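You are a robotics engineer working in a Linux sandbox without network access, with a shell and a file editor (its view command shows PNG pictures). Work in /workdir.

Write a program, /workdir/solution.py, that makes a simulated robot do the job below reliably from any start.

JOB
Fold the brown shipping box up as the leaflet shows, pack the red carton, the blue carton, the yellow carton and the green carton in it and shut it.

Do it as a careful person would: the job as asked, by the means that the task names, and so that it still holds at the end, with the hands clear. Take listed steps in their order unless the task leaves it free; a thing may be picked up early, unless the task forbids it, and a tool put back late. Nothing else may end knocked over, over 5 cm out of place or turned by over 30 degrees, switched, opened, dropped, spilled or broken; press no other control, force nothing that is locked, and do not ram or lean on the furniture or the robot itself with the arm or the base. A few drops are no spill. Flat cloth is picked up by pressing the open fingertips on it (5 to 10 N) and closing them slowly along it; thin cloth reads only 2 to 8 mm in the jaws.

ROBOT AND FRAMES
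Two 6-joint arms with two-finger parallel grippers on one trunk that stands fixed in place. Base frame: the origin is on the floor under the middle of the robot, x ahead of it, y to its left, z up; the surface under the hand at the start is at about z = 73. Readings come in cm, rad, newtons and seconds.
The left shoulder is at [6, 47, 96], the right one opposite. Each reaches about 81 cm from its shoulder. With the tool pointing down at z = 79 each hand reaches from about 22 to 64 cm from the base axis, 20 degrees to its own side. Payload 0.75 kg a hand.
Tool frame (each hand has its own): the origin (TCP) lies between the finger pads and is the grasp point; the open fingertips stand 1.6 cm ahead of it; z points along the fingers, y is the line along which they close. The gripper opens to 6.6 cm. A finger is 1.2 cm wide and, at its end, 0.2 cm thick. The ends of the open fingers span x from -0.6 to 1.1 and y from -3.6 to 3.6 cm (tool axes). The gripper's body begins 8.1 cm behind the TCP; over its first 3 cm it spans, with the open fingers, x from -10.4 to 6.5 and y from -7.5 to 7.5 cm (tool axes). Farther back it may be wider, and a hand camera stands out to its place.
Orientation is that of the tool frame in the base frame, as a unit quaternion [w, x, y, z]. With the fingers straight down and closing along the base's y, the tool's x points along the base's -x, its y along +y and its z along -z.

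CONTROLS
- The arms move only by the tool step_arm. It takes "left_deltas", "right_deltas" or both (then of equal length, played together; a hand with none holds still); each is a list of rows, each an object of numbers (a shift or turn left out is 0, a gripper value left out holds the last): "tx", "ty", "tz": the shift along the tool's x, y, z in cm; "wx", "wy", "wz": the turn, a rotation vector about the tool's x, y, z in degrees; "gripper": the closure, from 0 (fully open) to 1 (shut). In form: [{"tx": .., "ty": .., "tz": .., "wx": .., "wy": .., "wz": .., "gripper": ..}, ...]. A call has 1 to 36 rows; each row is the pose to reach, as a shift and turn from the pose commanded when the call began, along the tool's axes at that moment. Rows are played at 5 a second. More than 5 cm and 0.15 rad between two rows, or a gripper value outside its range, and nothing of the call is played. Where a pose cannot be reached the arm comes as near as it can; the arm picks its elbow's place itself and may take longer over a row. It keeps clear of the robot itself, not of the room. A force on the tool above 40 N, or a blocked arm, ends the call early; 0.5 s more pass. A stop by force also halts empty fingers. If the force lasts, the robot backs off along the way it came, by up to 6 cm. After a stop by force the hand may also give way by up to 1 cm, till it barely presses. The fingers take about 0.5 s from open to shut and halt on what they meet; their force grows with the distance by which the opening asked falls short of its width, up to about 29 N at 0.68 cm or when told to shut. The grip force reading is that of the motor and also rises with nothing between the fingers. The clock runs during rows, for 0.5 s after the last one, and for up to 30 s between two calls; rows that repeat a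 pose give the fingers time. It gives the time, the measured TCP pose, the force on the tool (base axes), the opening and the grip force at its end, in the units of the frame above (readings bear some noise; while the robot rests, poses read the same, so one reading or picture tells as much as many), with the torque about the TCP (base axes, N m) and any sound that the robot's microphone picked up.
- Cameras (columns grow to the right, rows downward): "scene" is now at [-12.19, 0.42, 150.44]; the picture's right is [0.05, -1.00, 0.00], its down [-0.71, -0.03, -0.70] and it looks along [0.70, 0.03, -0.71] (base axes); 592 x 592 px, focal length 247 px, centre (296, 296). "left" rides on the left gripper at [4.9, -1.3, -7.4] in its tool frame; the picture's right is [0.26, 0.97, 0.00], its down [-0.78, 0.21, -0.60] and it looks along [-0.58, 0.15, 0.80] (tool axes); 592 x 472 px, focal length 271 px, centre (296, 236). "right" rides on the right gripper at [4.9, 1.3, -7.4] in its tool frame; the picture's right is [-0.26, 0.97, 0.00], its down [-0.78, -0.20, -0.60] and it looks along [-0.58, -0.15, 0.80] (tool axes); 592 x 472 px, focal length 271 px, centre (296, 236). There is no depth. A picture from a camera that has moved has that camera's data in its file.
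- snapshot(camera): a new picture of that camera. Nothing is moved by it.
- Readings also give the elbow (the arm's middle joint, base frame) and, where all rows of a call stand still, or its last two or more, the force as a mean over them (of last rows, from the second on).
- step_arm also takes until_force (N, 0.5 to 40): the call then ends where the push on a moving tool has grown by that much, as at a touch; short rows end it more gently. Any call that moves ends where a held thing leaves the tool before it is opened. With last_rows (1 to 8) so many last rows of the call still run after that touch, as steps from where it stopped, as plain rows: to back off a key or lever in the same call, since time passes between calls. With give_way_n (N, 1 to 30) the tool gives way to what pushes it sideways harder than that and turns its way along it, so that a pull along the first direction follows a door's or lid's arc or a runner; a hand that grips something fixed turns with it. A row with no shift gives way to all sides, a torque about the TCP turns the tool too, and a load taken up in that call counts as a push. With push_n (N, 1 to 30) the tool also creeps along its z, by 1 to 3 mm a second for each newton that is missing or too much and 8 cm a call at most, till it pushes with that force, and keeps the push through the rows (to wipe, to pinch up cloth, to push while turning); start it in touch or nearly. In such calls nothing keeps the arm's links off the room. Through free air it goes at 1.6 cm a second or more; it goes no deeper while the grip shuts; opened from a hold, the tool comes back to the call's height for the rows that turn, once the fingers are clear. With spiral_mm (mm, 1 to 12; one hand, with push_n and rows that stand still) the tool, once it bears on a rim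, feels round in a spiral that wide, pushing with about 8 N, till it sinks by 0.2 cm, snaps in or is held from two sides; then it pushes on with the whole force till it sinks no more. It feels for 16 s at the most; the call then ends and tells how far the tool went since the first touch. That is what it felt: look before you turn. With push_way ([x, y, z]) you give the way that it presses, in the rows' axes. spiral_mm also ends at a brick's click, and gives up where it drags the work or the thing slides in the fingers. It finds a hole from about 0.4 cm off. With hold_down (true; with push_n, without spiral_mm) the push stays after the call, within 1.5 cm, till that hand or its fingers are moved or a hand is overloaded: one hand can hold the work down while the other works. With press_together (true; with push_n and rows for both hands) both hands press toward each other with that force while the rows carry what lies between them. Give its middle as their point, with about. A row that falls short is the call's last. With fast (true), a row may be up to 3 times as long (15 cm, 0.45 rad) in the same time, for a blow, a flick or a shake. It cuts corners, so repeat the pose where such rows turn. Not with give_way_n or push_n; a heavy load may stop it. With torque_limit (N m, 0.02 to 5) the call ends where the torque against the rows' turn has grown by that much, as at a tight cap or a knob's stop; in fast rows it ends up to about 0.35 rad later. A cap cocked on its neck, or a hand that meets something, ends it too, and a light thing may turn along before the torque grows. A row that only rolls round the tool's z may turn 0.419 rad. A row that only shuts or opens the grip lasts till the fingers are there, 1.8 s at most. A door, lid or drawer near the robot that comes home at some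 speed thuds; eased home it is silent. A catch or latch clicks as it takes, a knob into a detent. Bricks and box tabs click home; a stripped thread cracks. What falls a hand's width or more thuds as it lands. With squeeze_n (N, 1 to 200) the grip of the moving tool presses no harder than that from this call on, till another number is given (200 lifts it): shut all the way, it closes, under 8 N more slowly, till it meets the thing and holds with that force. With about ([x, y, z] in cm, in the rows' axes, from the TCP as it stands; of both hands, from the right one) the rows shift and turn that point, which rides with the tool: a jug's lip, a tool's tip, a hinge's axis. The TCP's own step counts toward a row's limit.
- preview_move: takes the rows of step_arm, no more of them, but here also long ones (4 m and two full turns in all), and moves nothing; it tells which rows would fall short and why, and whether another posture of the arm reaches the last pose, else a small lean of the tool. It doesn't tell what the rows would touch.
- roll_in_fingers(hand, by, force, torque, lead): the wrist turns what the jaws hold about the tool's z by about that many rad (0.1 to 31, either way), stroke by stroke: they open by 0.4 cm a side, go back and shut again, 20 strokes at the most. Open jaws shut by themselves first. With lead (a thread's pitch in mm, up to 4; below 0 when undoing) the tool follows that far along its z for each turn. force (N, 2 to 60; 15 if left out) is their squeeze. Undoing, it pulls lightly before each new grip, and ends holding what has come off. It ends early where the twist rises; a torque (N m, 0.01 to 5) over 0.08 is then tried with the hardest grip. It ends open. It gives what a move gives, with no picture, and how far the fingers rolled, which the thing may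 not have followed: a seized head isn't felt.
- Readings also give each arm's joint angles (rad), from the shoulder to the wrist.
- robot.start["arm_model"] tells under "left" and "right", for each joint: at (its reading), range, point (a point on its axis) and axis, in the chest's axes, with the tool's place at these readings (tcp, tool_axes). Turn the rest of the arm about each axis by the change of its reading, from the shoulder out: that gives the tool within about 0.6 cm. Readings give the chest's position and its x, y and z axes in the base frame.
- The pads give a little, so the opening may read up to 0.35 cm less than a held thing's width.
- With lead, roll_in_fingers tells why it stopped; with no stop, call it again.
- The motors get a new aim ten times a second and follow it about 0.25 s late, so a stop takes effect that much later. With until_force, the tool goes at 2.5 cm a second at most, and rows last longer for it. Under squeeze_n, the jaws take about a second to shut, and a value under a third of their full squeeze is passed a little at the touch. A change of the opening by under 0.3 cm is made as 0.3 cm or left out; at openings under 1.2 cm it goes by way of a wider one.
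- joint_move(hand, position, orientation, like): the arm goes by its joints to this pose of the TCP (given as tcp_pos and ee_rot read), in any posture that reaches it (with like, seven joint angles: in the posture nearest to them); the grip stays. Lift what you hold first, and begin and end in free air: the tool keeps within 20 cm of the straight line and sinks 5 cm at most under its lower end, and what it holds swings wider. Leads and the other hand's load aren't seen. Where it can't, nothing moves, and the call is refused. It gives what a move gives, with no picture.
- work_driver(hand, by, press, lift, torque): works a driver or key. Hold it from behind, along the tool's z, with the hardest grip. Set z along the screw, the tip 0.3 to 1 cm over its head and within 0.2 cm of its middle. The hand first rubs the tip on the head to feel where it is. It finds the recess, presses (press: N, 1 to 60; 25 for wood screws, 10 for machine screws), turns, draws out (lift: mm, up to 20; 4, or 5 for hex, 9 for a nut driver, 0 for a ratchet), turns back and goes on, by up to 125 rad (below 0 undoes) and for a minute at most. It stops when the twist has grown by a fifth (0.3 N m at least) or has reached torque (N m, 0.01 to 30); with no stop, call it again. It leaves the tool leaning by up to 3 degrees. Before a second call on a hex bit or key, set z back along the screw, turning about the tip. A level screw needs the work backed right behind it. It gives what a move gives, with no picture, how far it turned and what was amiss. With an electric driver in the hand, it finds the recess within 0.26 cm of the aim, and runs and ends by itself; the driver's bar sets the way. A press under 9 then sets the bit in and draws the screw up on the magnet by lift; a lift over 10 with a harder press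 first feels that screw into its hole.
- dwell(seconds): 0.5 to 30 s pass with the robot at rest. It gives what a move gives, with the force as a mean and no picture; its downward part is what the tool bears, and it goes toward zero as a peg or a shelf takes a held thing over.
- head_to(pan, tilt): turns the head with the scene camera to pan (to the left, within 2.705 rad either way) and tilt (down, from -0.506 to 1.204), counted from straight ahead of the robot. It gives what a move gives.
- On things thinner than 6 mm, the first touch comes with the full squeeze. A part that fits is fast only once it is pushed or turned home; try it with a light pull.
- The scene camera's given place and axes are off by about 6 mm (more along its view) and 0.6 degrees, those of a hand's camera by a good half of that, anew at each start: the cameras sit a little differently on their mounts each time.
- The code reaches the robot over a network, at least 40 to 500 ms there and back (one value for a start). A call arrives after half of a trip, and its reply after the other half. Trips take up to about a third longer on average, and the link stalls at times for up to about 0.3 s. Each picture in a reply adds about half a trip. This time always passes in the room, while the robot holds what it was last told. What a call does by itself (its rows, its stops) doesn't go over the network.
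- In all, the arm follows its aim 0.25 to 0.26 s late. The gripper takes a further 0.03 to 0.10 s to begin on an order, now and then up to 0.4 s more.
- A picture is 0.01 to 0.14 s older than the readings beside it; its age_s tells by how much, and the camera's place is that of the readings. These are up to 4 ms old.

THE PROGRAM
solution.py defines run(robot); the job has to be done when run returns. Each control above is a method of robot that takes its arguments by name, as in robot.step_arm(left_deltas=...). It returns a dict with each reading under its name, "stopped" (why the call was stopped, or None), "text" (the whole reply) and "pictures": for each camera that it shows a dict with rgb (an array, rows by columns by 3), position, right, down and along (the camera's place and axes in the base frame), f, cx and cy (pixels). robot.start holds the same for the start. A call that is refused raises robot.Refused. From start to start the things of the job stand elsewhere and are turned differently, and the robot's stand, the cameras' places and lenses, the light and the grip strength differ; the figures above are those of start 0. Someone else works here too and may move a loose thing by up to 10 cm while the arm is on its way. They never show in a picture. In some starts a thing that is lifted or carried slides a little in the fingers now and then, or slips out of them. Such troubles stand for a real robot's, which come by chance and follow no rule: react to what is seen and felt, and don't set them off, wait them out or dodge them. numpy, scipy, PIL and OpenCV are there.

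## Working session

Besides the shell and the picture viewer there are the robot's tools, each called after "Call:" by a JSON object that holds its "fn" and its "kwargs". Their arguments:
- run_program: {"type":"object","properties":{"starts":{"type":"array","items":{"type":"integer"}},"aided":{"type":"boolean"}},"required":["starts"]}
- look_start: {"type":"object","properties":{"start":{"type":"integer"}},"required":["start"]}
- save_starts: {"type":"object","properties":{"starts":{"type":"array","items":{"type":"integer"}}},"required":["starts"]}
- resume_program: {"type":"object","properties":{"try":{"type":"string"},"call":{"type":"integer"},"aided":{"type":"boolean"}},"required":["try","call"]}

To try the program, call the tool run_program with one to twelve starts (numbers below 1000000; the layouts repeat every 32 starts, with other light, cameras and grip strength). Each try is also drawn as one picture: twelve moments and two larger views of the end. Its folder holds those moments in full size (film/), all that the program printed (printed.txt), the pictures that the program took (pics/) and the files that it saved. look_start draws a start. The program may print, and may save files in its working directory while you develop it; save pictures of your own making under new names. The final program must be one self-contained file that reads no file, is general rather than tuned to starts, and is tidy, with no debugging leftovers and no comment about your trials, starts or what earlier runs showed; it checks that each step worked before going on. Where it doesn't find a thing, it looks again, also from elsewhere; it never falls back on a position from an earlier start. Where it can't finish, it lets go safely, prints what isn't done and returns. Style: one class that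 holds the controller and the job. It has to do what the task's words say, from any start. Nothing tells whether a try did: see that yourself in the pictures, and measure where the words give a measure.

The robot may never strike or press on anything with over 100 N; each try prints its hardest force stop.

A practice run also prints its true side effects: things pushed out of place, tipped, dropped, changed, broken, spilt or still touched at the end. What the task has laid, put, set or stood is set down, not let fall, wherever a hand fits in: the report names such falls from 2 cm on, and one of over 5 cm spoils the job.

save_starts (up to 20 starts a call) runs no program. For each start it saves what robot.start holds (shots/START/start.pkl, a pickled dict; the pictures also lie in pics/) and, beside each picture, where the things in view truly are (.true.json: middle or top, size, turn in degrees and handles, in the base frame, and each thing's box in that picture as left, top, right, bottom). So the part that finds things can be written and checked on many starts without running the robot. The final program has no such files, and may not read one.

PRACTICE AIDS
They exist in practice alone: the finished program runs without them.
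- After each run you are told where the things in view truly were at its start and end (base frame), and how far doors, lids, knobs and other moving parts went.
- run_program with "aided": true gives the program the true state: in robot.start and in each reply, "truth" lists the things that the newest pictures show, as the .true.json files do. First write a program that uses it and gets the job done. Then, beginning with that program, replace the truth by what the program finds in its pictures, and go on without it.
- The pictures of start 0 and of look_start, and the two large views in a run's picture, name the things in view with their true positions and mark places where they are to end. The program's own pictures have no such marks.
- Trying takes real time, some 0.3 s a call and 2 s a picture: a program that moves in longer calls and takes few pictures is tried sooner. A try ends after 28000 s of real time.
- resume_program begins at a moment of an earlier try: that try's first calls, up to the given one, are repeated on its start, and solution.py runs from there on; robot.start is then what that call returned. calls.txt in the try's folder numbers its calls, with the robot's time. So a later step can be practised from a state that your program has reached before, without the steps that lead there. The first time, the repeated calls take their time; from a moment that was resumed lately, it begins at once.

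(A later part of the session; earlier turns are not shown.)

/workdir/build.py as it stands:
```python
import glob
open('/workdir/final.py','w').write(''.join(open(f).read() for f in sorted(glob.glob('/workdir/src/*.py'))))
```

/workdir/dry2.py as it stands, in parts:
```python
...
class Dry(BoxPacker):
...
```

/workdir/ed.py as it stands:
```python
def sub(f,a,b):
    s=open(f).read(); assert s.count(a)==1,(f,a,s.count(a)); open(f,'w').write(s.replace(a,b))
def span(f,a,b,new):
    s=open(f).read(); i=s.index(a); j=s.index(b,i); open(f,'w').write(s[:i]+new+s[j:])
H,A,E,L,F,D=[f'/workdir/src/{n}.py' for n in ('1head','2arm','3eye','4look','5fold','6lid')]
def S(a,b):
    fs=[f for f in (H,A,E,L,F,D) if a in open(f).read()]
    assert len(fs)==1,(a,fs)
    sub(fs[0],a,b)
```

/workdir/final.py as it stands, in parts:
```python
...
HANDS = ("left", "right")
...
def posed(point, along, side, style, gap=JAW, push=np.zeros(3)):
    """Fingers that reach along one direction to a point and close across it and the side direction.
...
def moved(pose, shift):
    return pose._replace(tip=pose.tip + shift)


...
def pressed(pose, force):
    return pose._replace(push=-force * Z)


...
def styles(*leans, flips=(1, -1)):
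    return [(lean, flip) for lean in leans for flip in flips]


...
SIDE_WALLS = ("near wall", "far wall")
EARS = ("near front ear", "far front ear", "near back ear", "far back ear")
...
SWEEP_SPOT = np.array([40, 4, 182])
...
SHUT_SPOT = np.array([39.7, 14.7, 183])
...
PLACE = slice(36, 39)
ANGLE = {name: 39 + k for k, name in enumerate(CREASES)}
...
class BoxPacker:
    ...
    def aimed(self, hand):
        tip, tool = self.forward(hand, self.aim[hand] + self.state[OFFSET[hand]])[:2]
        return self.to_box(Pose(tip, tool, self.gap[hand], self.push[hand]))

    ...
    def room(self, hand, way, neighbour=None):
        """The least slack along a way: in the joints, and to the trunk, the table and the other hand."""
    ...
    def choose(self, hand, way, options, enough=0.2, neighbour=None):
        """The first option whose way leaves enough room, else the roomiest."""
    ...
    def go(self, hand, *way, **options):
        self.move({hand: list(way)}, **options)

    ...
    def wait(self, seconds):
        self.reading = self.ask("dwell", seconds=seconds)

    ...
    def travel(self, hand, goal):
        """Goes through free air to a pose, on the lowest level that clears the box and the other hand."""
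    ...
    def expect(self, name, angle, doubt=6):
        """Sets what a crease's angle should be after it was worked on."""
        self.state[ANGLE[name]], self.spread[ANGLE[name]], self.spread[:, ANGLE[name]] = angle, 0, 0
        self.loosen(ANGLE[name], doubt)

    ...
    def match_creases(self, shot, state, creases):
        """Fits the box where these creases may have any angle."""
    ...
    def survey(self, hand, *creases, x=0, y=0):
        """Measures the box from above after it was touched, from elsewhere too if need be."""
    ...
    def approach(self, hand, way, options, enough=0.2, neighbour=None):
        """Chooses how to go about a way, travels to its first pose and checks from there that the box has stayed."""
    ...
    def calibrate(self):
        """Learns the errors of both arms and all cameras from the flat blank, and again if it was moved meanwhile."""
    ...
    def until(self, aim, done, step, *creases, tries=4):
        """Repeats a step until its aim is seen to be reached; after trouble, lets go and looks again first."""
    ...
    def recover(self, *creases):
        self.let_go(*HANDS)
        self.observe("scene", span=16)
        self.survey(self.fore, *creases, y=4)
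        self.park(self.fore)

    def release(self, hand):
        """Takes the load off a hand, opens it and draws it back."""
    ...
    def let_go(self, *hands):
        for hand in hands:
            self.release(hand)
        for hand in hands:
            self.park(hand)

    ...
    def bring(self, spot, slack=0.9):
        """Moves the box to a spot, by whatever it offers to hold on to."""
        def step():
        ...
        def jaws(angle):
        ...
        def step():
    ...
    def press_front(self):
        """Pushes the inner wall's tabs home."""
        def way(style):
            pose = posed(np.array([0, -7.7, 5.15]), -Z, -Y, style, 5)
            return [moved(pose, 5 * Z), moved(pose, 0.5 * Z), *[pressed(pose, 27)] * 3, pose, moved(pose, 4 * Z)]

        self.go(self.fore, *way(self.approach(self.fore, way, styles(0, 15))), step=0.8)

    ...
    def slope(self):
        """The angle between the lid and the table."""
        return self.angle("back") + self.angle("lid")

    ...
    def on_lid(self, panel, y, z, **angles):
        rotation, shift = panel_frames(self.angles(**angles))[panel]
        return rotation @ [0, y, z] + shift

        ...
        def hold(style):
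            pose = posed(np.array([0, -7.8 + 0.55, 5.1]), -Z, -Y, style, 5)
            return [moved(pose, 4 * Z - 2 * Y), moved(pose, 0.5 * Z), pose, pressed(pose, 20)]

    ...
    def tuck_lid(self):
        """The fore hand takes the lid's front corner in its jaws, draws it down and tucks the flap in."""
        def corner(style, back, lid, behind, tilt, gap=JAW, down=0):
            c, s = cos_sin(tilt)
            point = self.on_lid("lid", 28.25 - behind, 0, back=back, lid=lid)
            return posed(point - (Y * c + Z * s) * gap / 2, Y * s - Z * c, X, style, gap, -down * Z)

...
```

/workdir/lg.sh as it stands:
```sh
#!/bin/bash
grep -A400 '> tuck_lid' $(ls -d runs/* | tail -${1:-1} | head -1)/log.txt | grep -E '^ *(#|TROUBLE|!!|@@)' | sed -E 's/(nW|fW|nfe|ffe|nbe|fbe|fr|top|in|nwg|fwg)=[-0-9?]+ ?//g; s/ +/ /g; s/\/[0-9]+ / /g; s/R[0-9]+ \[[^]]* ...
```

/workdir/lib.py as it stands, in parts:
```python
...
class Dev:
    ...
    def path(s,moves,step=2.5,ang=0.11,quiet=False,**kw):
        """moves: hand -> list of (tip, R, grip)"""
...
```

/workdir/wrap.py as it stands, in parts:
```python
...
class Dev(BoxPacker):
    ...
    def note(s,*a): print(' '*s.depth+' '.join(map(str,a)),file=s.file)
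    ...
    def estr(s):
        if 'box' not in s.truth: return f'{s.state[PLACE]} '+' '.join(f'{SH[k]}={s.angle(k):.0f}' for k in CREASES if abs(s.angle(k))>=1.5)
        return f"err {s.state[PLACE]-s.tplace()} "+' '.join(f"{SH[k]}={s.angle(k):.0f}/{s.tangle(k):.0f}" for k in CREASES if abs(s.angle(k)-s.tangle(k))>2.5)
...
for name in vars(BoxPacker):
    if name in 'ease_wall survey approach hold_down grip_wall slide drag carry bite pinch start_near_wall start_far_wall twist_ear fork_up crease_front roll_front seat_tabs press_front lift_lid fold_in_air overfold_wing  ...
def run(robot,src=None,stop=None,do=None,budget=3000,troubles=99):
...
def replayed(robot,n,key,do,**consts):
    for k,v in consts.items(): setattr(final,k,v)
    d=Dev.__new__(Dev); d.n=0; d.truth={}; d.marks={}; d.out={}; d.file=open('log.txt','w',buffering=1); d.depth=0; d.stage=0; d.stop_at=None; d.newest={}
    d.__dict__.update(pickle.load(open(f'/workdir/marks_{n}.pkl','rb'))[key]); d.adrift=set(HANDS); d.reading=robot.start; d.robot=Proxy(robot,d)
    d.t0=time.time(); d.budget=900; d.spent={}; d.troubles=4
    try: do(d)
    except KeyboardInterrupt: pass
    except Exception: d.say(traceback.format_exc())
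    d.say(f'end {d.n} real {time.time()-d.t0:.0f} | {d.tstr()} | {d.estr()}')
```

View /workdir/v.png

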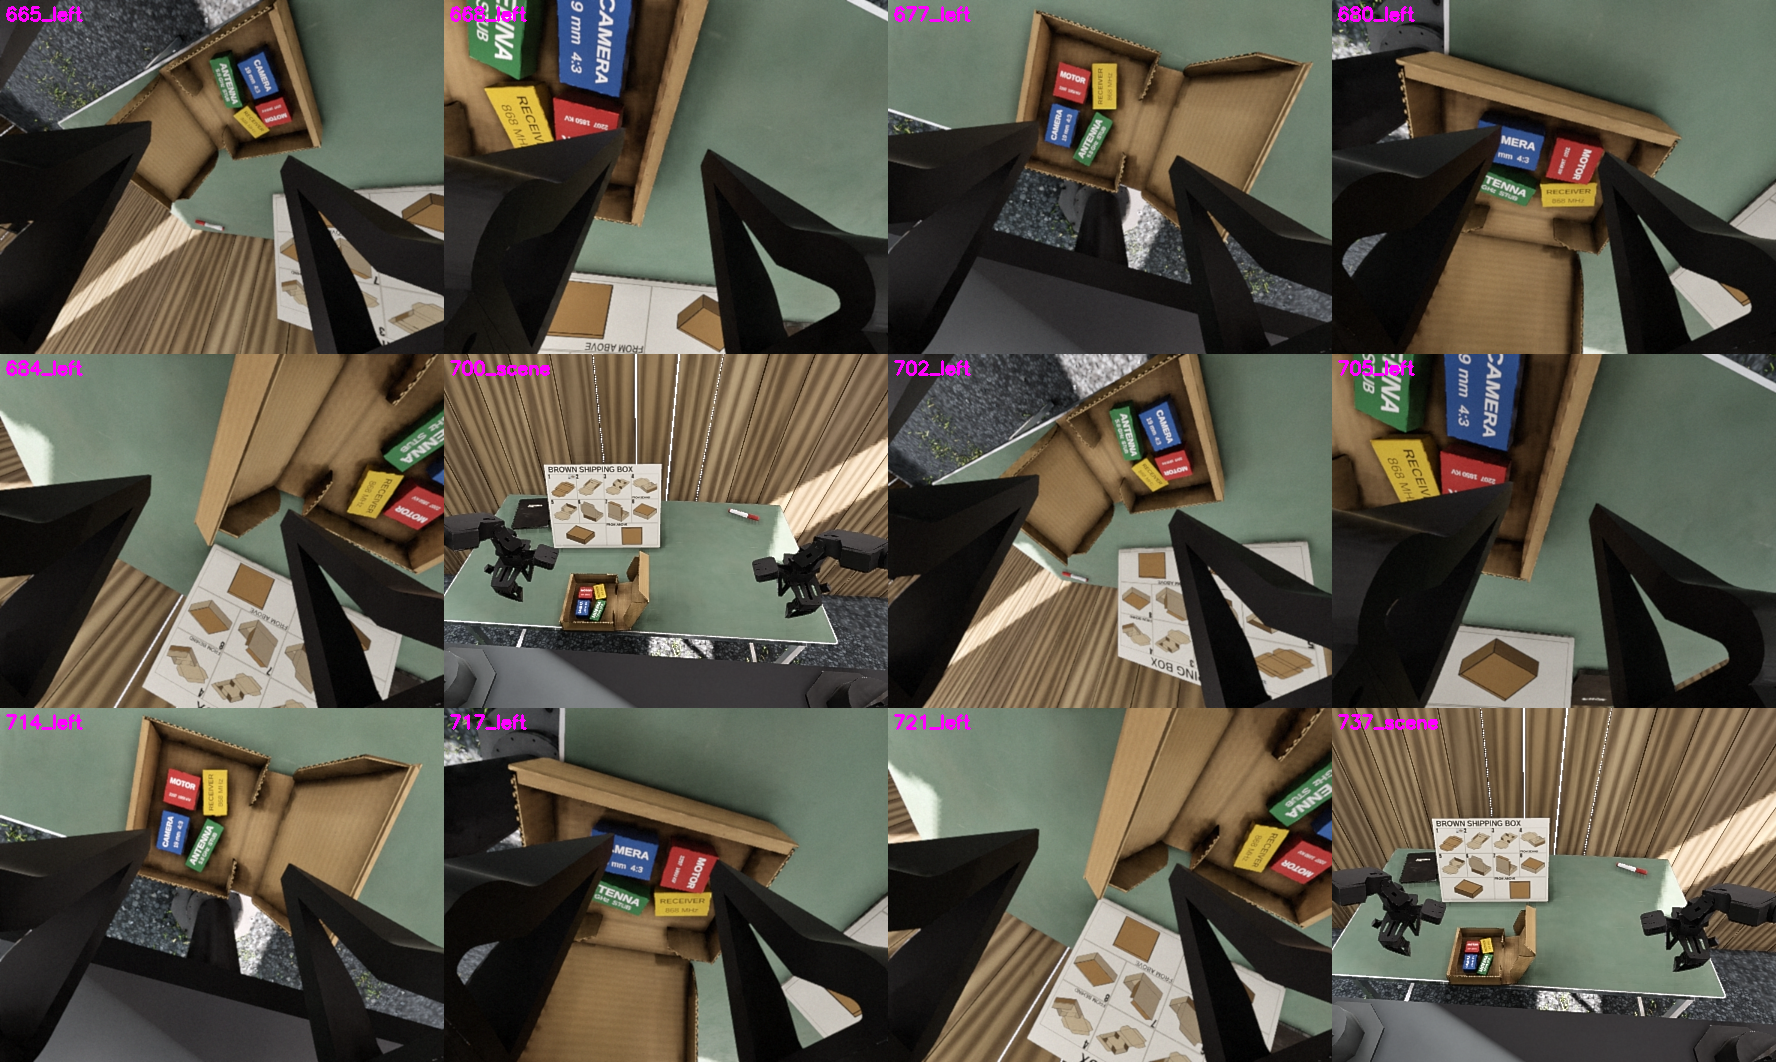

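```bash
cd /workdir && grep -n "def let_go" -A10 final.py; cat > e1.py <<'EOF'
from ed import *
S('''            fits = [self.match_creases(shot, guess, creases) for guess in state + bends if guess[ANGLE["lid"]] > -12]
''','''            state[ANGLE["lid"]] = max(-10, state[ANGLE["lid"]])
            fits = [self.match_creases(shot, guess, creases) for guess in state + bends if guess[ANGLE["lid"]] > -12]
''')
S('''    def recover(self, *creases):
        self.let_go(*HANDS)
''','''    def recover(self, *creases):
        """Lets go and measures the box; the hands first go straight up, as card may have sprung up between the jaws."""
        for hand in HANDS:
            self.release(hand)
            pose = pressed(self.aimed(hand), 0)
            raised = moved(pose, max(0, 18 - pose.tip[2]) * Z)
            if 7 < pose.tip[2] < 17 and self.room(hand, [pose, raised]) > 0:
                self.go(hand, raised)
        self.let_go(*HANDS)
''')
S('''    def stand_lid_up(self):
''','''    def pin_front(self):
        """Presses on the front wall from in front, out of the lid's way."""
        def way(style):
            pose = posed(np.array([0, -7.8 + 0.55, 5.1]), -Z, -Y, style, 5)
            return [moved(pose, 4 * Z - 2 * Y), moved(pose, 0.5 * Z), pose, pressed(pose, 20)]

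        self.go(self.fore, *way(self.approach(self.fore, way, styles(45, 38, 30), 0.15)), step=1)

    def stand_lid_up(self):
''')
S('''        def hold(style):
            pose = posed(np.array([0, -7.8 + 0.55, 5.1]), -Z, -Y, style, 5)
            return [moved(pose, 4 * Z - 2 * Y), moved(pose, 0.5 * Z), pose, pressed(pose, 20)]

''','')
S('''        self.go(self.fore, *hold(self.approach(self.fore, hold, styles(45, 38, 30), 0.15)), step=1)
''','''        self.pin_front()
''')
S('''return posed(point + under, np.array([0, -0.67, -0.74]), X, style, 0)''','''return posed(point + under, SWEEP, X, style, 0)''')
S('''TUCKS = (118''','''SWEEP = np.array([0, -0.67, -0.74])  # the way the fingers point that push the lid over
TUCKS = (118''')
S('''    def gauge_lid(self):
''','''    def push_lid_over(self):
        """Pushes the back wall itself upright, and keeps a fingertip on the lid.

        Once the lid's own crease has gone soft, a push higher up would catch the wings on the back ears.
        """
        def way(style):
            points = [np.array([0, 27, 7]), np.array([0, 24, 1]), np.array([0, 11.8, 1]),
                      *(self.on_lid("back", 11.8, -0.5, back=back) for back in (45, 70, 90)),
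                      *(self.on_lid("lid", y, -0.5, back=90, lid=lid) for y, lid in ((12.9, 20), (13.6, 52), (16, 64)))]
            return [posed(point, SWEEP, X, style, 0) for point in points]

        self.bring(SWEEP_SPOT, 1.5)
        self.let_go(*HANDS)
        self.press_front()
        self.pin_front()
        poses = way(self.choose(self.rear, way, styles(0, 15, -15)))
        self.travel(self.rear, poses[0])
        self.go(self.rear, *poses[1:], step=0.7)
        self.expect("back", 86, 3)
        self.expect("lid", 69, 4)
        self.go(self.fore, pressed(self.aimed(self.fore), 0), moved(pressed(self.aimed(self.fore), 0), 3 * Z - 6 * Y))
        self.let_go(self.fore)

    def gauge_lid(self):
''')
S('''    def tuck_lid(self):
        """The fore hand takes the lid's front corner in its jaws, draws it down and tucks the flap in."""
''','''    def tuck_lid(self, again):
        """The fore hand takes the lid's front corner in its jaws, draws it down and tucks the flap in."""
''')
S('''            above = [moved(drawn[-1], 7 * Z)] if ajar else [moved(high, 9 * Z), moved(start, 4.5 * Z), start, *drawn]
''','''            above = [moved(drawn[-1], 7 * Z)] if low else [moved(high, 9 * Z), moved(start, 4.5 * Z), start, *drawn]
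''')
S('''        ajar = self.slope() > 145
        if ajar:  # it stays so only with the flap on or in the front wall
''','''        if self.slope() > 145:  # it stays ajar only with the flap on or in the front wall
''')
S('''            self.survey(self.fore)
        else:
            self.bring(SHUT_SPOT, 1.5)
            self.let_go(*HANDS)
            self.press_front()
        style = self.approach(self.fore, way, styles(0, 12))
        self.go(self.fore, *way(style)[:-2], step=1.2)
''','''            self.survey(self.fore)
        elif again or self.angle("lid") > 40:
            self.push_lid_over()
        else:
            self.bring(SHUT_SPOT, 1.5)
            self.let_go(*HANDS)
            self.press_front()
        low, held = self.slope() > 145, self.aimed(self.rear).gap < 1
        if held:
            style = self.choose(self.fore, way, styles(0, 12))
            self.travel(self.fore, way(style)[0])
        else:
            style = self.approach(self.fore, way, styles(0, 12))
        self.go(self.fore, *way(style)[:-2], step=1.2)
        if held:
            self.go(self.rear, moved(self.aimed(self.rear), 5 * Y + 4 * Z))
''')
S('''moved(corner(style, 90, 90, 4, 3), 6 * Z)],
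                   self.rear: [behind(3, 4)]}, step=0.8)
''','''moved(corner(style, 90, 90, 4, 3), 6 * Z)],
                   self.rear: [behind(3, 4)]}, step=0.8)
        self.go(self.fore, moved(self.aimed(self.fore), 11 * Z - 3 * Y))
''')
S('''        self.wait(3)
        self.gauge_lid()
''','''        self.wait(3)
        with suppress(RuntimeError):
            self.gauge_lid()
            if self.slope() > 145:
                return
        for name, angle in (("back", 40), ("lid", 50), ("flap", 45)):  # it has sprung open
            self.expect(name, angle)
        self.gauge_lid()
''')
S('''        self.until("shutting the lid", lambda: self.slope() > 174,
                   lambda: self.stand_lid_up() if self.slope() < 52 else self.tuck_lid(), "back", "lid", tries=6)
''','''        def step():
            if self.slope() < 52 and self.angle("lid") < 35:
                return self.stand_lid_up()
            self.tuck_lid(self.tucked)

        self.until("shutting the lid", lambda: self.slope() > 174, step, "back", "lid", "flap", tries=6)
''')
S('''        self.expect("back", 86)
        self.expect("lid", 68)
''','''        self.tucked = True
        self.expect("back", 86)
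        self.expect("lid", 68)
''')
S('''    def tuck_lid(self, again):''','''    def tuck_lid(self):''')
S('''        elif again or self.angle''','''        elif self.tucked or self.angle''')
S('''            self.tuck_lid(self.tucked)
''','''            self.tuck_lid()
''')
S('''        def step():
            if self.slope() < 52 and self.angle("lid") < 35:
                return self.stand_lid_up()
            self.tuck_lid()

''','''        def step():
            if self.slope() < 52 and self.angle("lid") < 35:
                self.stand_lid_up()
            else:
                self.tuck_lid()

''')
EOF
python3 e1.py; grep -n "def __init__" -A24 src/1head.py; cat dry2.py | head -50
```

```text
1046:    def let_go(self, *hands):
1047-        for hand in hands:
1048-            self.release(hand)
1049-        for hand in hands:
1050-            self.park(hand)
1051-
1052-    # Holding and moving the box
1053-
1054-    def hold_down(self, hand, y, gap):
1055-        """Presses the box onto the table with two spaced fingertips."""
1056-        def way(style):
248:    def __init__(self, robot):
249-        self.robot = robot
250-        self.reading = robot.start
251-        self.state = np.zeros(len(FIRST_DOUBT))
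252-        self.spread = np.diag(FIRST_DOUBT ** 2)
253-        self.mirror, self.fore, self.rear = 1, "left", "right"
254-        self.model = {hand: self.arm_model(hand) for hand in HANDS}
255-        self.sent = {hand: self.read_pose(hand) for hand in HANDS}
256-        self.aim = {hand: self.joints(hand) for hand in HANDS}
257-        self.gap = {hand: self.width(hand) for hand in HANDS}
258-        self.push = {hand: np.zeros(3) for hand in HANDS}
259-        self.heading = {hand: np.zeros(6) for hand in HANDS}
260-        self.adrift = set(HANDS)
261-        self.mount = {hand: self.camera_mount(hand) for hand in HANDS}
262-        self.balance = {name: self.white_balance(picture) for name, picture in robot.start["pictures"].items()}
263-        self.holding = {}
264-        self.cartons = {}
265-        self.failed_holds = []
266-        self.clicks = 0
267-        self.locked = ()
import pickle,json,sys,time,numpy as np,traceback
from final import *
import final
np.set_printoptions(precision=2,suppress=True,linewidth=190)
class Fake:
    class Refused(Exception): pass
    def __init__(s,n):
        s.start=pickle.load(open(f'/workdir/shots/{n}/start.pkl','rb')); s.r=dict(s.start); s.n=0; s.rows=0
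        s.truth={t['name']:t for t in json.load(open(f'/workdir/shots/{n}/pics/000_scene.true.json'))['things']}
    def step_arm(s,**k):
        s.n+=1; d=s.d; L=set()
        for h in HANDS:
            rows=k.get(h+'_deltas')
            if not rows: continue
            L.add(len(rows)); assert len(rows)<=36
            p0,R0=d.sent[h]; lp,lR=p0,R0
            for r in rows:
                p=p0+R0@[r['tx'],r['ty'],r['tz']]; R=R0@turn(np.radians([r['wx'],r['wy'],r['wz']]))
                if max(np.linalg.norm(p-lp)/5,np.linalg.norm(spin(lR,R))/.15)>(3 if k.get('fast') else 1): print('ROW TOO LONG',np.linalg.norm(p-lp),np.linalg.norm(spin(lR,R)),[f.name for f in traceback.extract_stack()[-7:]])
                lp,lR=p,R
            q=np.zeros(7); q[JOINTS]=d.aim[h]; s.r=dict(s.r); s.r[h+'_joint angles']=q
            s.r[h+'_gripper_width']=max(s.held,JAW*(1-r['gripper']))
        assert len(L)==1,L
        s.rows+=L.pop(); s.r['stopped']=None; s.r['text']='heard: click'; s.r['left_finger_force']=s.r['right_finger_force']=9
        return s.r
    held=0
    def dwell(s,seconds): return s.r
    def joint_move(s,**k): return s.r
class Dry(BoxPacker):
    log=None; cartonly=False; thresh=.1
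    def __init__(s,n,seed,amp=1):
        r=Fake(n); r.d=s; BoxPacker.__init__(s,r); s.rng=np.random.default_rng(seed); s.log=[]
        s.state[:12]=s.rng.uniform(-1,1,12)*np.radians([1.5,1,1.2,5,3,5]*2)*amp
        s.tc={k:np.array([*r.truth[k+' carton']['centre'][:2],r.truth[k+' carton']['yaw']]) for k in CARTONS}
    def snap(s,name): s.robot.n+=1; return SimpleNamespace(name=name)
    def develop(s,*a): return None
    def match_fingers(s,sh): pass
    def match_box(s,sh,st): return SimpleNamespace(state=st,spread=s.spread,support=100,conflict=0)
    def search(s,sh,st,*a): return 1,st.copy()
    def scan(s,sh,st,n): return st
    def is_sound(s,f): return True
    def find_blank(s,sh):
        b=s.robot.truth['brown shipping box']; yaw=b['yaw']%360; s.mirror=1 if 90<yaw<270 else -1
        s.state[PLACE]=b['centre'][0],s.mirror*b['centre'][1],yaw if s.mirror>0 else (180-yaw)%360
        s.fore,s.rear=HANDS[::s.mirror]; return True
    def expect(s,name,a,d=6):
        if name.endswith('wall') and a>80: a=87
        if name=='lid' and a>80: a=91
        BoxPacker.expect(s,name,a,d)
    def note_cartons(s,sh,names,least=0):
```

```bash
cd /workdir && export OMP_NUM_THREADS=1; cat > e1.py <<'EOF'
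from ed import *
S('''        self.locked = ()
''','''        self.locked = ()
        self.tucked = False
''')
EOF
python3 e1.py; python3 build.py; awk 'length>120' final.py
sed -i "s/tuck_lid let_go free_place/tuck_lid push_lid_over pin_front recover let_go free_place/; s/d.adrift=set(HANDS); d.reading=robot.start/d.tucked=False; d.adrift=set(HANDS); d.reading=robot.start/" wrap.py
cat > stub1.py <<'EOF'
import sys; sys.path.insert(0,'/workdir')
import wrap, final
def do(d):
    good=final.TUCKS; d.gauge_lid(); final.TUCKS=((92,0),); d.tuck_lid(); final.TUCKS=good
    d.budget=420; d.troubles=3; d.note('MARK',d.estr()); d.tuck_lid(); d.wait(20)
def run(robot): wrap.replayed(robot,185,'671_scene',do)
EOF
cat > dry4.py <<'EOF'
import pickle,sys
sys.argv=['x','0.03']
exec(open('dry2.py').read().split("if __name__")[0].split("\nfor ")[0])
for n in (3,12):
    d=Dry(n,n); d.calibrate(); d.state[PLACE]=SHUT_SPOT
    for k in (*SIDE_WALLS,*EARS,'front','top','inner','near wing','far wing'): d.state[ANGLE[k]]=90
    for k,a in (('back',45),('lid',50),('flap',40)): d.state[ANGLE[k]]=a
    d.locked=(*SIDE_WALLS,*EARS,'front','top','inner'); d.tucked=True; d.log=[]; d.tuck_lid(); print(n,d.slope(),d.log)
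EOF
python3 dry4.py; cp stub1.py solution.py
```

```text
3 180.0 [('hold_front>grip_wall', np.float64(0.43937363777926886)), ('survey>take_view', np.float64(0.29913519041237213)), ('tuck_lid>push_lid_over>press_front', np.float64(0.49623966716355983)), ('tuck_lid>push_lid_over>pin_front', np.float64(0.5875611774059765)), ('<module>>tuck_lid>push_lid_over', np.float64(0.4272201543577123)), ('<module>>tuck_lid', np.float64(0.5295259265926768)), ('<module>>tuck_lid', np.float64(0.4628482304132202)), ('<module>>tuck_lid>gauge_lid>take_view', np.float64(0.7468916901999588))]
12 180.0 [('hold_front>grip_wall', np.float64(0.43947514638495744)), ('survey>take_view', np.float64(0.293038626646727)), ('tuck_lid>push_lid_over>press_front', np.float64(0.4966647472907363)), ('tuck_lid>push_lid_over>pin_front', np.float64(0.5875422359085922)), ('<module>>tuck_lid>push_lid_over', np.float64(0.4273902237377484)), ('<module>>tuck_lid', np.float64(0.5295255078661415)), ('<module>>tuck_lid', np.float64(0.4632278844904325)), ('<module>>tuck_lid>gauge_lid>take_view', np.float64(0.7502705173326106))]
```

Call:
{"fn": "resume_program", "kwargs": {"try": "098_start185", "call": 616, "aided": true}}

```text
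start 185: the program ran to its end; ended at 1703 s after 62 calls; force stops 0; side effects: none; picture: runs/110_start185/film.png
truly, at the start (base frame, cm): brown shipping box middle [33.3, -10.3, 73.1], turned -167.0 degrees; red carton middle [27.6, 36.7, 74.2], turned 128.0 degrees; brown shipping box inside top [33.4, -10.4, 73.3], turned -167.0 degrees; blue carton middle [40.2, 16.7, 74.2], turned 78.0 degrees; yellow carton middle [27.1, -48.2, 73.9], turned 104.0 degrees; green carton middle [52.6, -44.4, 74.1], turned 17.0 degrees; brown shipping box wall top middle [30.3, 2.7, 73.1], turned to -0.0 degrees (shut 90.0, open 0.0); brown shipping box front wall middle [30.9, 0.0, 73.1], turned to -0.0 degrees (shut 90.0, open 0.0); brown shipping box inner wall middle [29.6, 5.3, 73.1], turned to 0.0 degrees (shut 90.0, open 0.0); brown shipping box left front ear middle [42.6, 3.0, 73.1], turned to -0.0 degrees (shut 90.0, open 0.0); brown shipping box left side middle [45.1, -7.5, 73.1], turned to 0.0 degrees (shut 90.0, open 0.0); brown shipping box lid middle [38.1, -30.3, 73.1], turned to 0.0 degrees (shut 90.0, open 0.0); brown shipping box right lid wing middle [27.4, -33.2, 73.1], turned to 0.0 degrees (shut 90.0, open 0.0); brown shipping box right side middle [21.6, -13.1, 73.1], turned to 0.0 degrees (shut 90.0, open 0.0); brown shipping box back wall middle [35.8, -20.6, 73.1], turned to -0.0 degrees (shut 90.0, open 0.0); brown shipping box lid flap middle [40.3, -39.7, 73.1], turned to 0.0 degrees (shut 90.0, open 0.0)
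truly, at the end (base frame, cm): brown shipping box middle [40.5, 4.2, 73.1], turned -178.0 degrees; red carton middle [43.7, 7.2, 74.5], turned -88.0 degrees; brown shipping box inside top [40.5, 4.1, 73.3], turned -178.0 degrees; blue carton middle [37.6, 7.2, 74.5], turned -178.0 degrees; yellow carton middle [44.9, 1.3, 74.2], turned -179.0 degrees; green carton middle [36.7, 1.1, 74.4], turned -179.0 degrees; brown shipping box wall top middle [40.2, 12.1, 78.0], turned to 88.1 degrees (shut 90.0, open 0.0); brown shipping box inner wall middle [40.3, 11.7, 75.6], turned to 91.1 degrees (shut 90.0, open 0.0); brown shipping box front wall middle [40.2, 12.4, 75.6], turned to 89.4 degrees (shut 90.0, open 0.0); brown shipping box lid flap middle [40.7, -2.8, 93.2], turned to 35.5 degrees (shut 90.0, open 0.0); brown shipping box right side middle [30.8, 3.9, 75.6], turned to 89.2 degrees (shut 90.0, open 0.0); brown shipping box left side middle [50.2, 4.6, 75.6], turned to 89.2 degrees (shut 90.0, open 0.0); brown shipping box lid middle [40.8, -5.6, 84.3], turned to 50.9 degrees (shut 90.0, open 0.0); brown shipping box right lid wing middle [31.7, -4.0, 84.3], turned to 95.2 degrees (shut 90.0, open 0.0); brown shipping box left lid wing middle [49.8, -3.5, 84.3], turned to 95.5 degrees (shut 90.0, open 0.0); brown shipping box right back ear middle [33.8, -3.9, 75.6], turned to 88.4 degrees (shut 90.0, open 0.0)
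truly, parts that move: brown shipping box wall top turns from 90 (shut) to 0 (open) degrees: -0 at the start, -0 to 89.4 on the way, 88.1 at the end; brown shipping box front wall turns from 90 (shut) to 0 (open) degrees: -0 at the start, -0 to 90.6 on the way, 89.4 at the end; brown shipping box inner wall turns from 90 (shut) to 0 (open) degrees: 0 at the start, 0 to 93.2 on the way, 91.1 at the end; brown shipping box left front ear turns from 90 (shut) to 0 (open) degrees: -0 at the start, -0 to -0 on the way, -0 at the end; brown shipping box left side turns from 90 (shut) to 0 (open) degrees: 0 at the start, 0 to 89.2 on the way, 89.2 at the end; brown shipping box lid turns from 90 (shut) to 0 (open) degrees: 0 at the start, 0 to 88.9 on the way, 50.9 at the end; brown shipping box right lid wing turns from 90 (shut) to 0 (open) degrees: 0 at the start, 0 to 95.3 on the way, 95.2 at the end; brown shipping box right side turns from 90 (shut) to 0 (open) degrees: 0 at the start, 0 to 89.2 on the way, 89.2 at the end
end 62 real 426 | [ 40.5   4.2 182. ] t0 fr=89 top=88 in=91 bk=50 lid=51 flap=36 nW=89 nbe=88? nwg=95 fW=89 fbe=88? fwg=96 | err [-0.51  0.07  0.37] flap=40/36
```

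```bash
cd /workdir && cp final_098.py solution.py; grep -E '^ *(->|MARK)' $(ls -d runs/* | tail -1)/log.txt | cut -c1-120 | tail -14; ./lg.sh | tail -n +28
```

```text
   -> err [-0.47 -0.    0.9 ] in=90/92 bk=37/43 lid=33/26
   -> err [-0.37 -0.04  0.76] in=90/92 bk=39/43 lid=32/26 flap=83/66
     -> err [-0.46 -0.04  0.69] in=90/92 bk=39/43 lid=32/26 flap=83/66
    -> err [-0.55  0.04  0.36] top=89/86 in=90/93 lid=29/26 flap=85/66
     -> err [-0.47  0.05  0.2 ] top=89/86 in=90/93 lid=29/26 flap=85/66
    -> err [-0.5  -0.07  0.16] lid=29/26 flap=85/66
    -> err [-0.56 -0.35  0.31] bk=47/50 lid=54/51 flap=92/36
    -> err [-0.41 -0.07  0.15] flap=39/36
    -> err [-0.45 -0.28  0.21] bk=46/50 lid=55/51 flap=46/36
    -> err [-0.45 -0.08  0.01] bk=47/50 lid=54/51
MARK err [-0.45 -0.08  0.01] bk=47/50 lid=54/51
      -> err [-0.53 -0.07 -0.14] lid=53/51
     -> err [-0.51  0.07  0.37] flap=40/36
 #32 L3 [ 0.16 -6.35 6.35] e[ 0.16 -0.15 -0.14] F[ 3. -3. 1.] w6.6 R F[2. 1. 2.] w4.9 | [ 40.3 14.6 183. ] t0 bk=90 lid=79 flap=66 
 #33 L2 [ 0.25 -6.59 5.57] e[ 0.25 -0.2 -0.28] F[ 4. -4. 4.] w6.5 | [ 40.3 14.6 183. ] t0 bk=90 lid=84 flap=48 
 #34 L5 [ 0.22 -6.53 5.1 ] e[ 0.22 -0.08 0.06] F[ 6. -5. 16.] w6.6 | [ 40.3 14.6 183. ] t0 bk=89 lid=89 flap=10 
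 #35 L15 [ 0.11 -6.5 11.09] e[ 0.1 -0.05 0.05] F[ 0. -1. -3.] w6.5 R F[-3. -3. -3.] w4.9 | [ 40.4 14.5 183. ] t0 bk=84 lid=68 flap=35 
 #36 L6 [ 0.03 -9.52 22.01] e[ 0.02 -0.06 -0.03] F[-0. -0. -2.] w6.5 | [ 40.4 14.6 183. ] t0 bk=50 lid=51 flap=36 
 #37 L13 [ 8.63 -18.83 19.16] e[-0.05 -0.05 0.16] F[-3. 3. 0.] w6.5 | [ 40.4 14.6 183. ] t0 bk=50 lid=51 flap=36 
 #38 R F[-5. -3. -0.] w6.6 | [ 40.4 14.6 183. ] t0 bk=50? lid=51 flap=36 
 #39 | [ 40.4 14.6 183. ] t0 bk=50? lid=51 flap=36 
 #40 snap scene | [ 40.4 14.6 183. ] t0 bk=50? lid=51 flap=36 
 #41 L8 [ 9. -8.29 23.54] e[ 0.04 -0.13 0.12] F[-4. 3. 1.] w6.5 | [ 40.4 14.6 183. ] t0 bk=50? lid=51 flap=36 
 #42 snap left | [ 40.4 14.6 183. ] t0 bk=50? lid=51 flap=36 
 #43 L8 [ 8.96 -18.98 18.86] e[-0.01 0.01 -0.14] F[-0. 1. 1.] w6.5 | [ 40.4 14.6 183. ] t0 bk=50? lid=51 flap=36 
 #44 snap scene | [ 40.4 14.6 183. ] t0 bk=50? lid=51 flap=36 
 #45 L8 [ 8.96 -8.16 23.47] e[0. 0. 0.05] F[-4. 3. 1.] w6.5 | [ 40.4 14.6 183. ] t0 bk=50? lid=51 flap=36 
 #46 snap left | [ 40.4 14.6 183. ] t0 bk=50? lid=51 flap=36 
 #47 L8 [ 9.02 -18.97 19.01] e[ 0.05 -0. 0.01] F[-1. 1. 2.] w6.5 | [ 40.4 14.6 183. ] t0 bk=50? lid=51 flap=36 
 @@ 47 moving the box | err [-0.45 -0.08 0.01] bk=47 lid=54/51
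 #48 L13 [-0.06 -7.99 7.84] e[-0.07 -0.18 -0.17] F[ 3. -3. 1.] w4.0 | [ 40.4 14.6 183. ] t0 bk=50? lid=51 flap=36 
 #49 snap left | [ 40.4 14.6 183. ] t0 bk=50 lid=51 flap=36 
 #50 L4 [ 0.07 -7.76 1.96] e[ 0.07 0.04 -0.04] F[-2. 0. 2.] w4.0 | [ 40.4 14.6 183. ] t0 bk=50 lid=51 flap=36 
 #51 L1 [ 0.22 -7.82 1.75] e[ 0.22 -0.02 -0.25] F[ 2. -1. 2.] w0.8 | [ 40.4 14.6 183. ] t0 bk=50 lid=51 flap=36 
 #52 L3 [ 0.18 -7.83 1.71] e[ 0.18 -0.03 -0.29] F[-3. 2. 17.] w0.8 | [ 40.4 14.6 183. ] t0 bk=50 lid=51 flap=36 
 #53 L17 [0.48 2.54 1.81] e[ 0.21 -0.19 -0.19] F[ 3. -5. 12.] w0.8 | [ 40.5 4.3 182. ] t0 bk=50 lid=51 flap=36 
 #54 L5 [ 0.13 -7.96 1.78] e[ 0.13 -0.16 -0.22] F[ 4. -4. 1.] w4.0 | [ 40.5 4.2 182. ] t0 bk=50 lid=51 flap=36 
 #55 L3 [ 0.08 -7.78 7.97] e[ 0.08 0.02 -0.03] F[ 1. -1. -3.] w4.0 | [ 40.5 4.2 182. ] t0 bk=50 lid=51 flap=36 
 #56 L13 [ 8.87 -29.44 19.17] e[-0.12 -0.11 0.17] F[-4. 2. 0.] w6.5 | [ 40.5 4.2 182. ] t0 bk=50 lid=51 flap=36 
 #57 L2 [ 8.93 -29.6 22.97] e[-0.05 -0.26 -0.03] F[ 1. -0. -3.] w6.5 | [ 40.5 4.2 182. ] t0 bk=50 lid=51 flap=36 
 #58 L12 [ 1.09 4.31 23.82] e[ 0.11 -0.08 -0.09] F[ 4. -11. -2.] w6.5 | [ 40.5 4.2 182. ] t0 bk=50 lid=51 flap=36 
 #59 snap left | [ 40.5 4.2 182. ] t0 bk=50 lid=51 flap=36 
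 #60 L12 [ 8.9 -29.31 23.11] e[ 0.1 -0.2 0.11] F[-4. 3. 2.] w6.5 | [ 40.5 4.2 182. ] t0 bk=50 lid=51 flap=36 
 #61 L2 [ 8.93 -29.27 19.07] e[ 0.14 -0.15 0.07] F[-1. 1. 2.] w6.5 | [ 40.5 4.2 182. ] t0 bk=50 lid=51 flap=36 
 #62 L8 [-0.03 -7.71 11.95] e[-0.03 -0.01 -0.05] F[ 4. -5. -0.] w5.0 | [ 40.5 4.2 182. ] t0 bk=50 lid=51 flap=36 
```

```bash
cd /workdir && cat stub1.py && cat wrap.py | head -80 && cat lg.sh && awk 'length>120' final.py | head; wc -l final.py
```

```text
import sys; sys.path.insert(0,'/workdir')
import wrap, final
def do(d):
    good=final.TUCKS; d.gauge_lid(); final.TUCKS=((92,0),); d.tuck_lid(); final.TUCKS=good
    d.budget=420; d.troubles=3; d.note('MARK',d.estr()); d.tuck_lid(); d.wait(20)
def run(robot): wrap.replayed(robot,185,'671_scene',do)
"""Development wrapper: logs estimates against the truth, saves checkpoints."""
import copy,pickle,sys,time,traceback,os
import numpy as np
import final
from final import *
np.set_printoptions(precision=2,suppress=True,linewidth=200)
SH={'near wall':'nW','far wall':'fW','near front ear':'nfe','far front ear':'ffe','near back ear':'nbe','far back ear':'fbe','front':'fr','top':'top','inner':'in','back':'bk','lid':'lid','flap':'flap','near wing':'nwg','far wing':'fwg'}
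def tname(name,m):
    side={'near':'right','far':'left'} if m>0 else {'near':'left','far':'right'}
    w=name.split()
    if w[0] in side: return side[w[0]]+' '+{'wall':'side','wing':'lid wing'}.get(w[1],' '.join(w[1:]))
    return {'front':'front wall','top':'wall top','inner':'inner wall','back':'back wall','lid':'lid','flap':'lid flap'}[name]
class Proxy:
    def __init__(s,robot,d): s.robot=robot; s.d=d; s.start=robot.start; s.Refused=robot.Refused
    def __getattr__(s,name):
        f=getattr(s.robot,name)
        def call(**k):
            if time.time()-s.d.t0>s.d.budget: raise KeyboardInterrupt
            s.d.n+=1; t=time.time(); r=f(**k); s.d.spent[name]=s.d.spent.get(name,0)+np.array([1,time.time()-t]); s.d.after(name,k,r); return r
        return call
SKIP=('robot','out','marks','file','depth','shots','stop_at','t0','budget','spent','troubles')
class Dev(BoxPacker):
    def __init__(s,robot,src=None):
        s.n=0; s.truth={}; s.marks={}; s.out={}; s.file=open('log.txt','w',buffering=1); s.depth=0; s.stage=0; s.stop_at=None; s.newest={}
        if robot.start['time']>.1:
            old=pickle.load(open(f'/workdir/runs/{src}/marks.pkl','rb'))
            n=max(k for k,v in old['out'].items() if v['time']<=robot.start['time']+.02)
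            s.marks={k:v for k,v in old['marks'].items() if k<=n}; s.out={k:v for k,v in old['out'].items() if k<=n}
            s.adrift=set(HANDS); s.clicks=0; s.locked=(); s.__dict__.update(copy.deepcopy(s.marks[n])); s.robot=Proxy(robot,s); s.n=n; s.say(f'resumed {src} at {n} stage {s.stage}')
        else:
            s.take(robot.start); BoxPacker.__init__(s,Proxy(robot,s))
    def say(s,*a): print(*a); print(*a,file=s.file)
    def note(s,*a): print(' '*s.depth+' '.join(map(str,a)),file=s.file)
    def mark(s):
        s.reading={k:v for k,v in s.reading.items() if k not in('pictures','truth','arm_model')}
        s.marks[s.n]=copy.deepcopy({k:v for k,v in s.__dict__.items() if k not in SKIP and not callable(v)})
    def take(s,r):
        s.newest={t['name'].replace('brown shipping box','').strip() or 'box':t for t in r.get('truth') or []}
        s.truth.update(s.newest)
    def tplace(s):
        b=s.truth['box']; return np.array([b['centre'][0],s.mirror*b['centre'][1],(b['yaw'] if s.mirror>0 else 180-b['yaw'])%360])
    def tangle(s,k): return s.truth.get(tname(k,s.mirror),{}).get('now',np.nan)
    def tstr(s):
        if 'box' not in s.truth: return ''
        return f"{s.tplace()} t{s.truth['box']['tilt']} "+' '.join(f"{SH[k]}={s.tangle(k):.0f}{'' if tname(k,s.mirror) in s.newest else '?'}" for k in CREASES if abs(s.tangle(k))>=1.5)
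    def estr(s):
        if 'box' not in s.truth: return f'{s.state[PLACE]} '+' '.join(f'{SH[k]}={s.angle(k):.0f}' for k in CREASES if abs(s.angle(k))>=1.5)
        return f"err {s.state[PLACE]-s.tplace()} "+' '.join(f"{SH[k]}={s.angle(k):.0f}/{s.tangle(k):.0f}" for k in CREASES if abs(s.angle(k)-s.tangle(k))>2.5)
    def after(s,name,k,r):
        s.take(r); o=f'#{s.n} '
        s.out[s.n]=dict(time=r['time'] if 'time' in r else np.nan,name=name,truth=s.newest,reading={a:b for a,b in r.items() if a not in('pictures','truth','text')},
                        args={a:b for a,b in k.items() if 'deltas' not in a})
        odd=[l for l in r['text'].split('\n') if l and not l.startswith(('time','left_','right_','chest','head','left joints','right joints','truth','stops so far','stopped in'))]
        if name=='snapshot': o+='snap '+k['camera']; odd=[]
        else:
            old=s.reading; s.reading=r
            for h in HANDS:
                if h+'_deltas' in k:
                    p=s.reached(h); o+=f"{h[0].upper()}{len(k[h+'_deltas'])} {p.tip} e{p.tip-s.aimed(h).tip} F{(np.array(r[h+'_contact_force'])@s.box_frame()[1]).round(0)} w{p.gap:.1f}/{r[h+'_finger_force']:.0f} "
            s.reading=old
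        s.note(o,'|',s.tstr())
        if odd or r.get('stopped'): s.note('  !!',s.n,(r.get('stopped') or '')[:150],odd)
    def play(s,*a,**k): s.mark(); return BoxPacker.play(s,*a,**k)
    def snap(s,*a): s.mark(); return BoxPacker.snap(s,*a)
    def wait(s,*a): s.mark(); return BoxPacker.wait(s,*a)
    def match_box(s,shot,state):
        f=BoxPacker.match_box(s,shot,state); s.note(f'  fit {shot.name} {f.support}/{f.conflict} d{f.state[PLACE]-s.state[PLACE]} dq{abs(f.state[:12]-s.state[:12]).max()*57.3:.2f}'); return f
    def accept(s,f): BoxPacker.accept(s,f); s.note('  ->',s.estr())
    def choose(s,hand,way,options,enough=.2,neighbour=None):
        o=BoxPacker.choose(s,hand,way,options,enough,neighbour)
        if not isinstance(o,Pose): s.note('  option',o,round(s.room(hand,way(o),neighbour),2))
        return o
    def spot_carton(s,shot,name):
        o,p=BoxPacker.spot_carton(s,shot,name); t=s.truth.get(name+' carton')
        if p is not None: s.note(f'  {name} {o:.2f} {p}',*([f"true {t['centre']} {t['yaw']} t{t['tilt']}"] if t else []))
        return o,p
    def until(s,aim,done,step,*a,**k):
        def step2():
            if s.stop_at and s.stop_at in aim: raise KeyboardInterrupt
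            s.note(f'@@ {s.n} {aim} | {s.estr()}')
#!/bin/bash
grep -A400 '> tuck_lid' $(ls -d runs/* | tail -${1:-1} | head -1)/log.txt | grep -E '^ *(#|TROUBLE|!!|@@)' | sed -E 's/(nW|fW|nfe|ffe|nbe|fbe|fr|top|in|nwg|fwg)=[-0-9?]+ ?//g; s/ +/ /g; s/\/[0-9]+ / /g; s/R[0-9]+ \[[^]]*\] e\[[^]]*\]/R/' | cut -c1-150
1875 final.py
```

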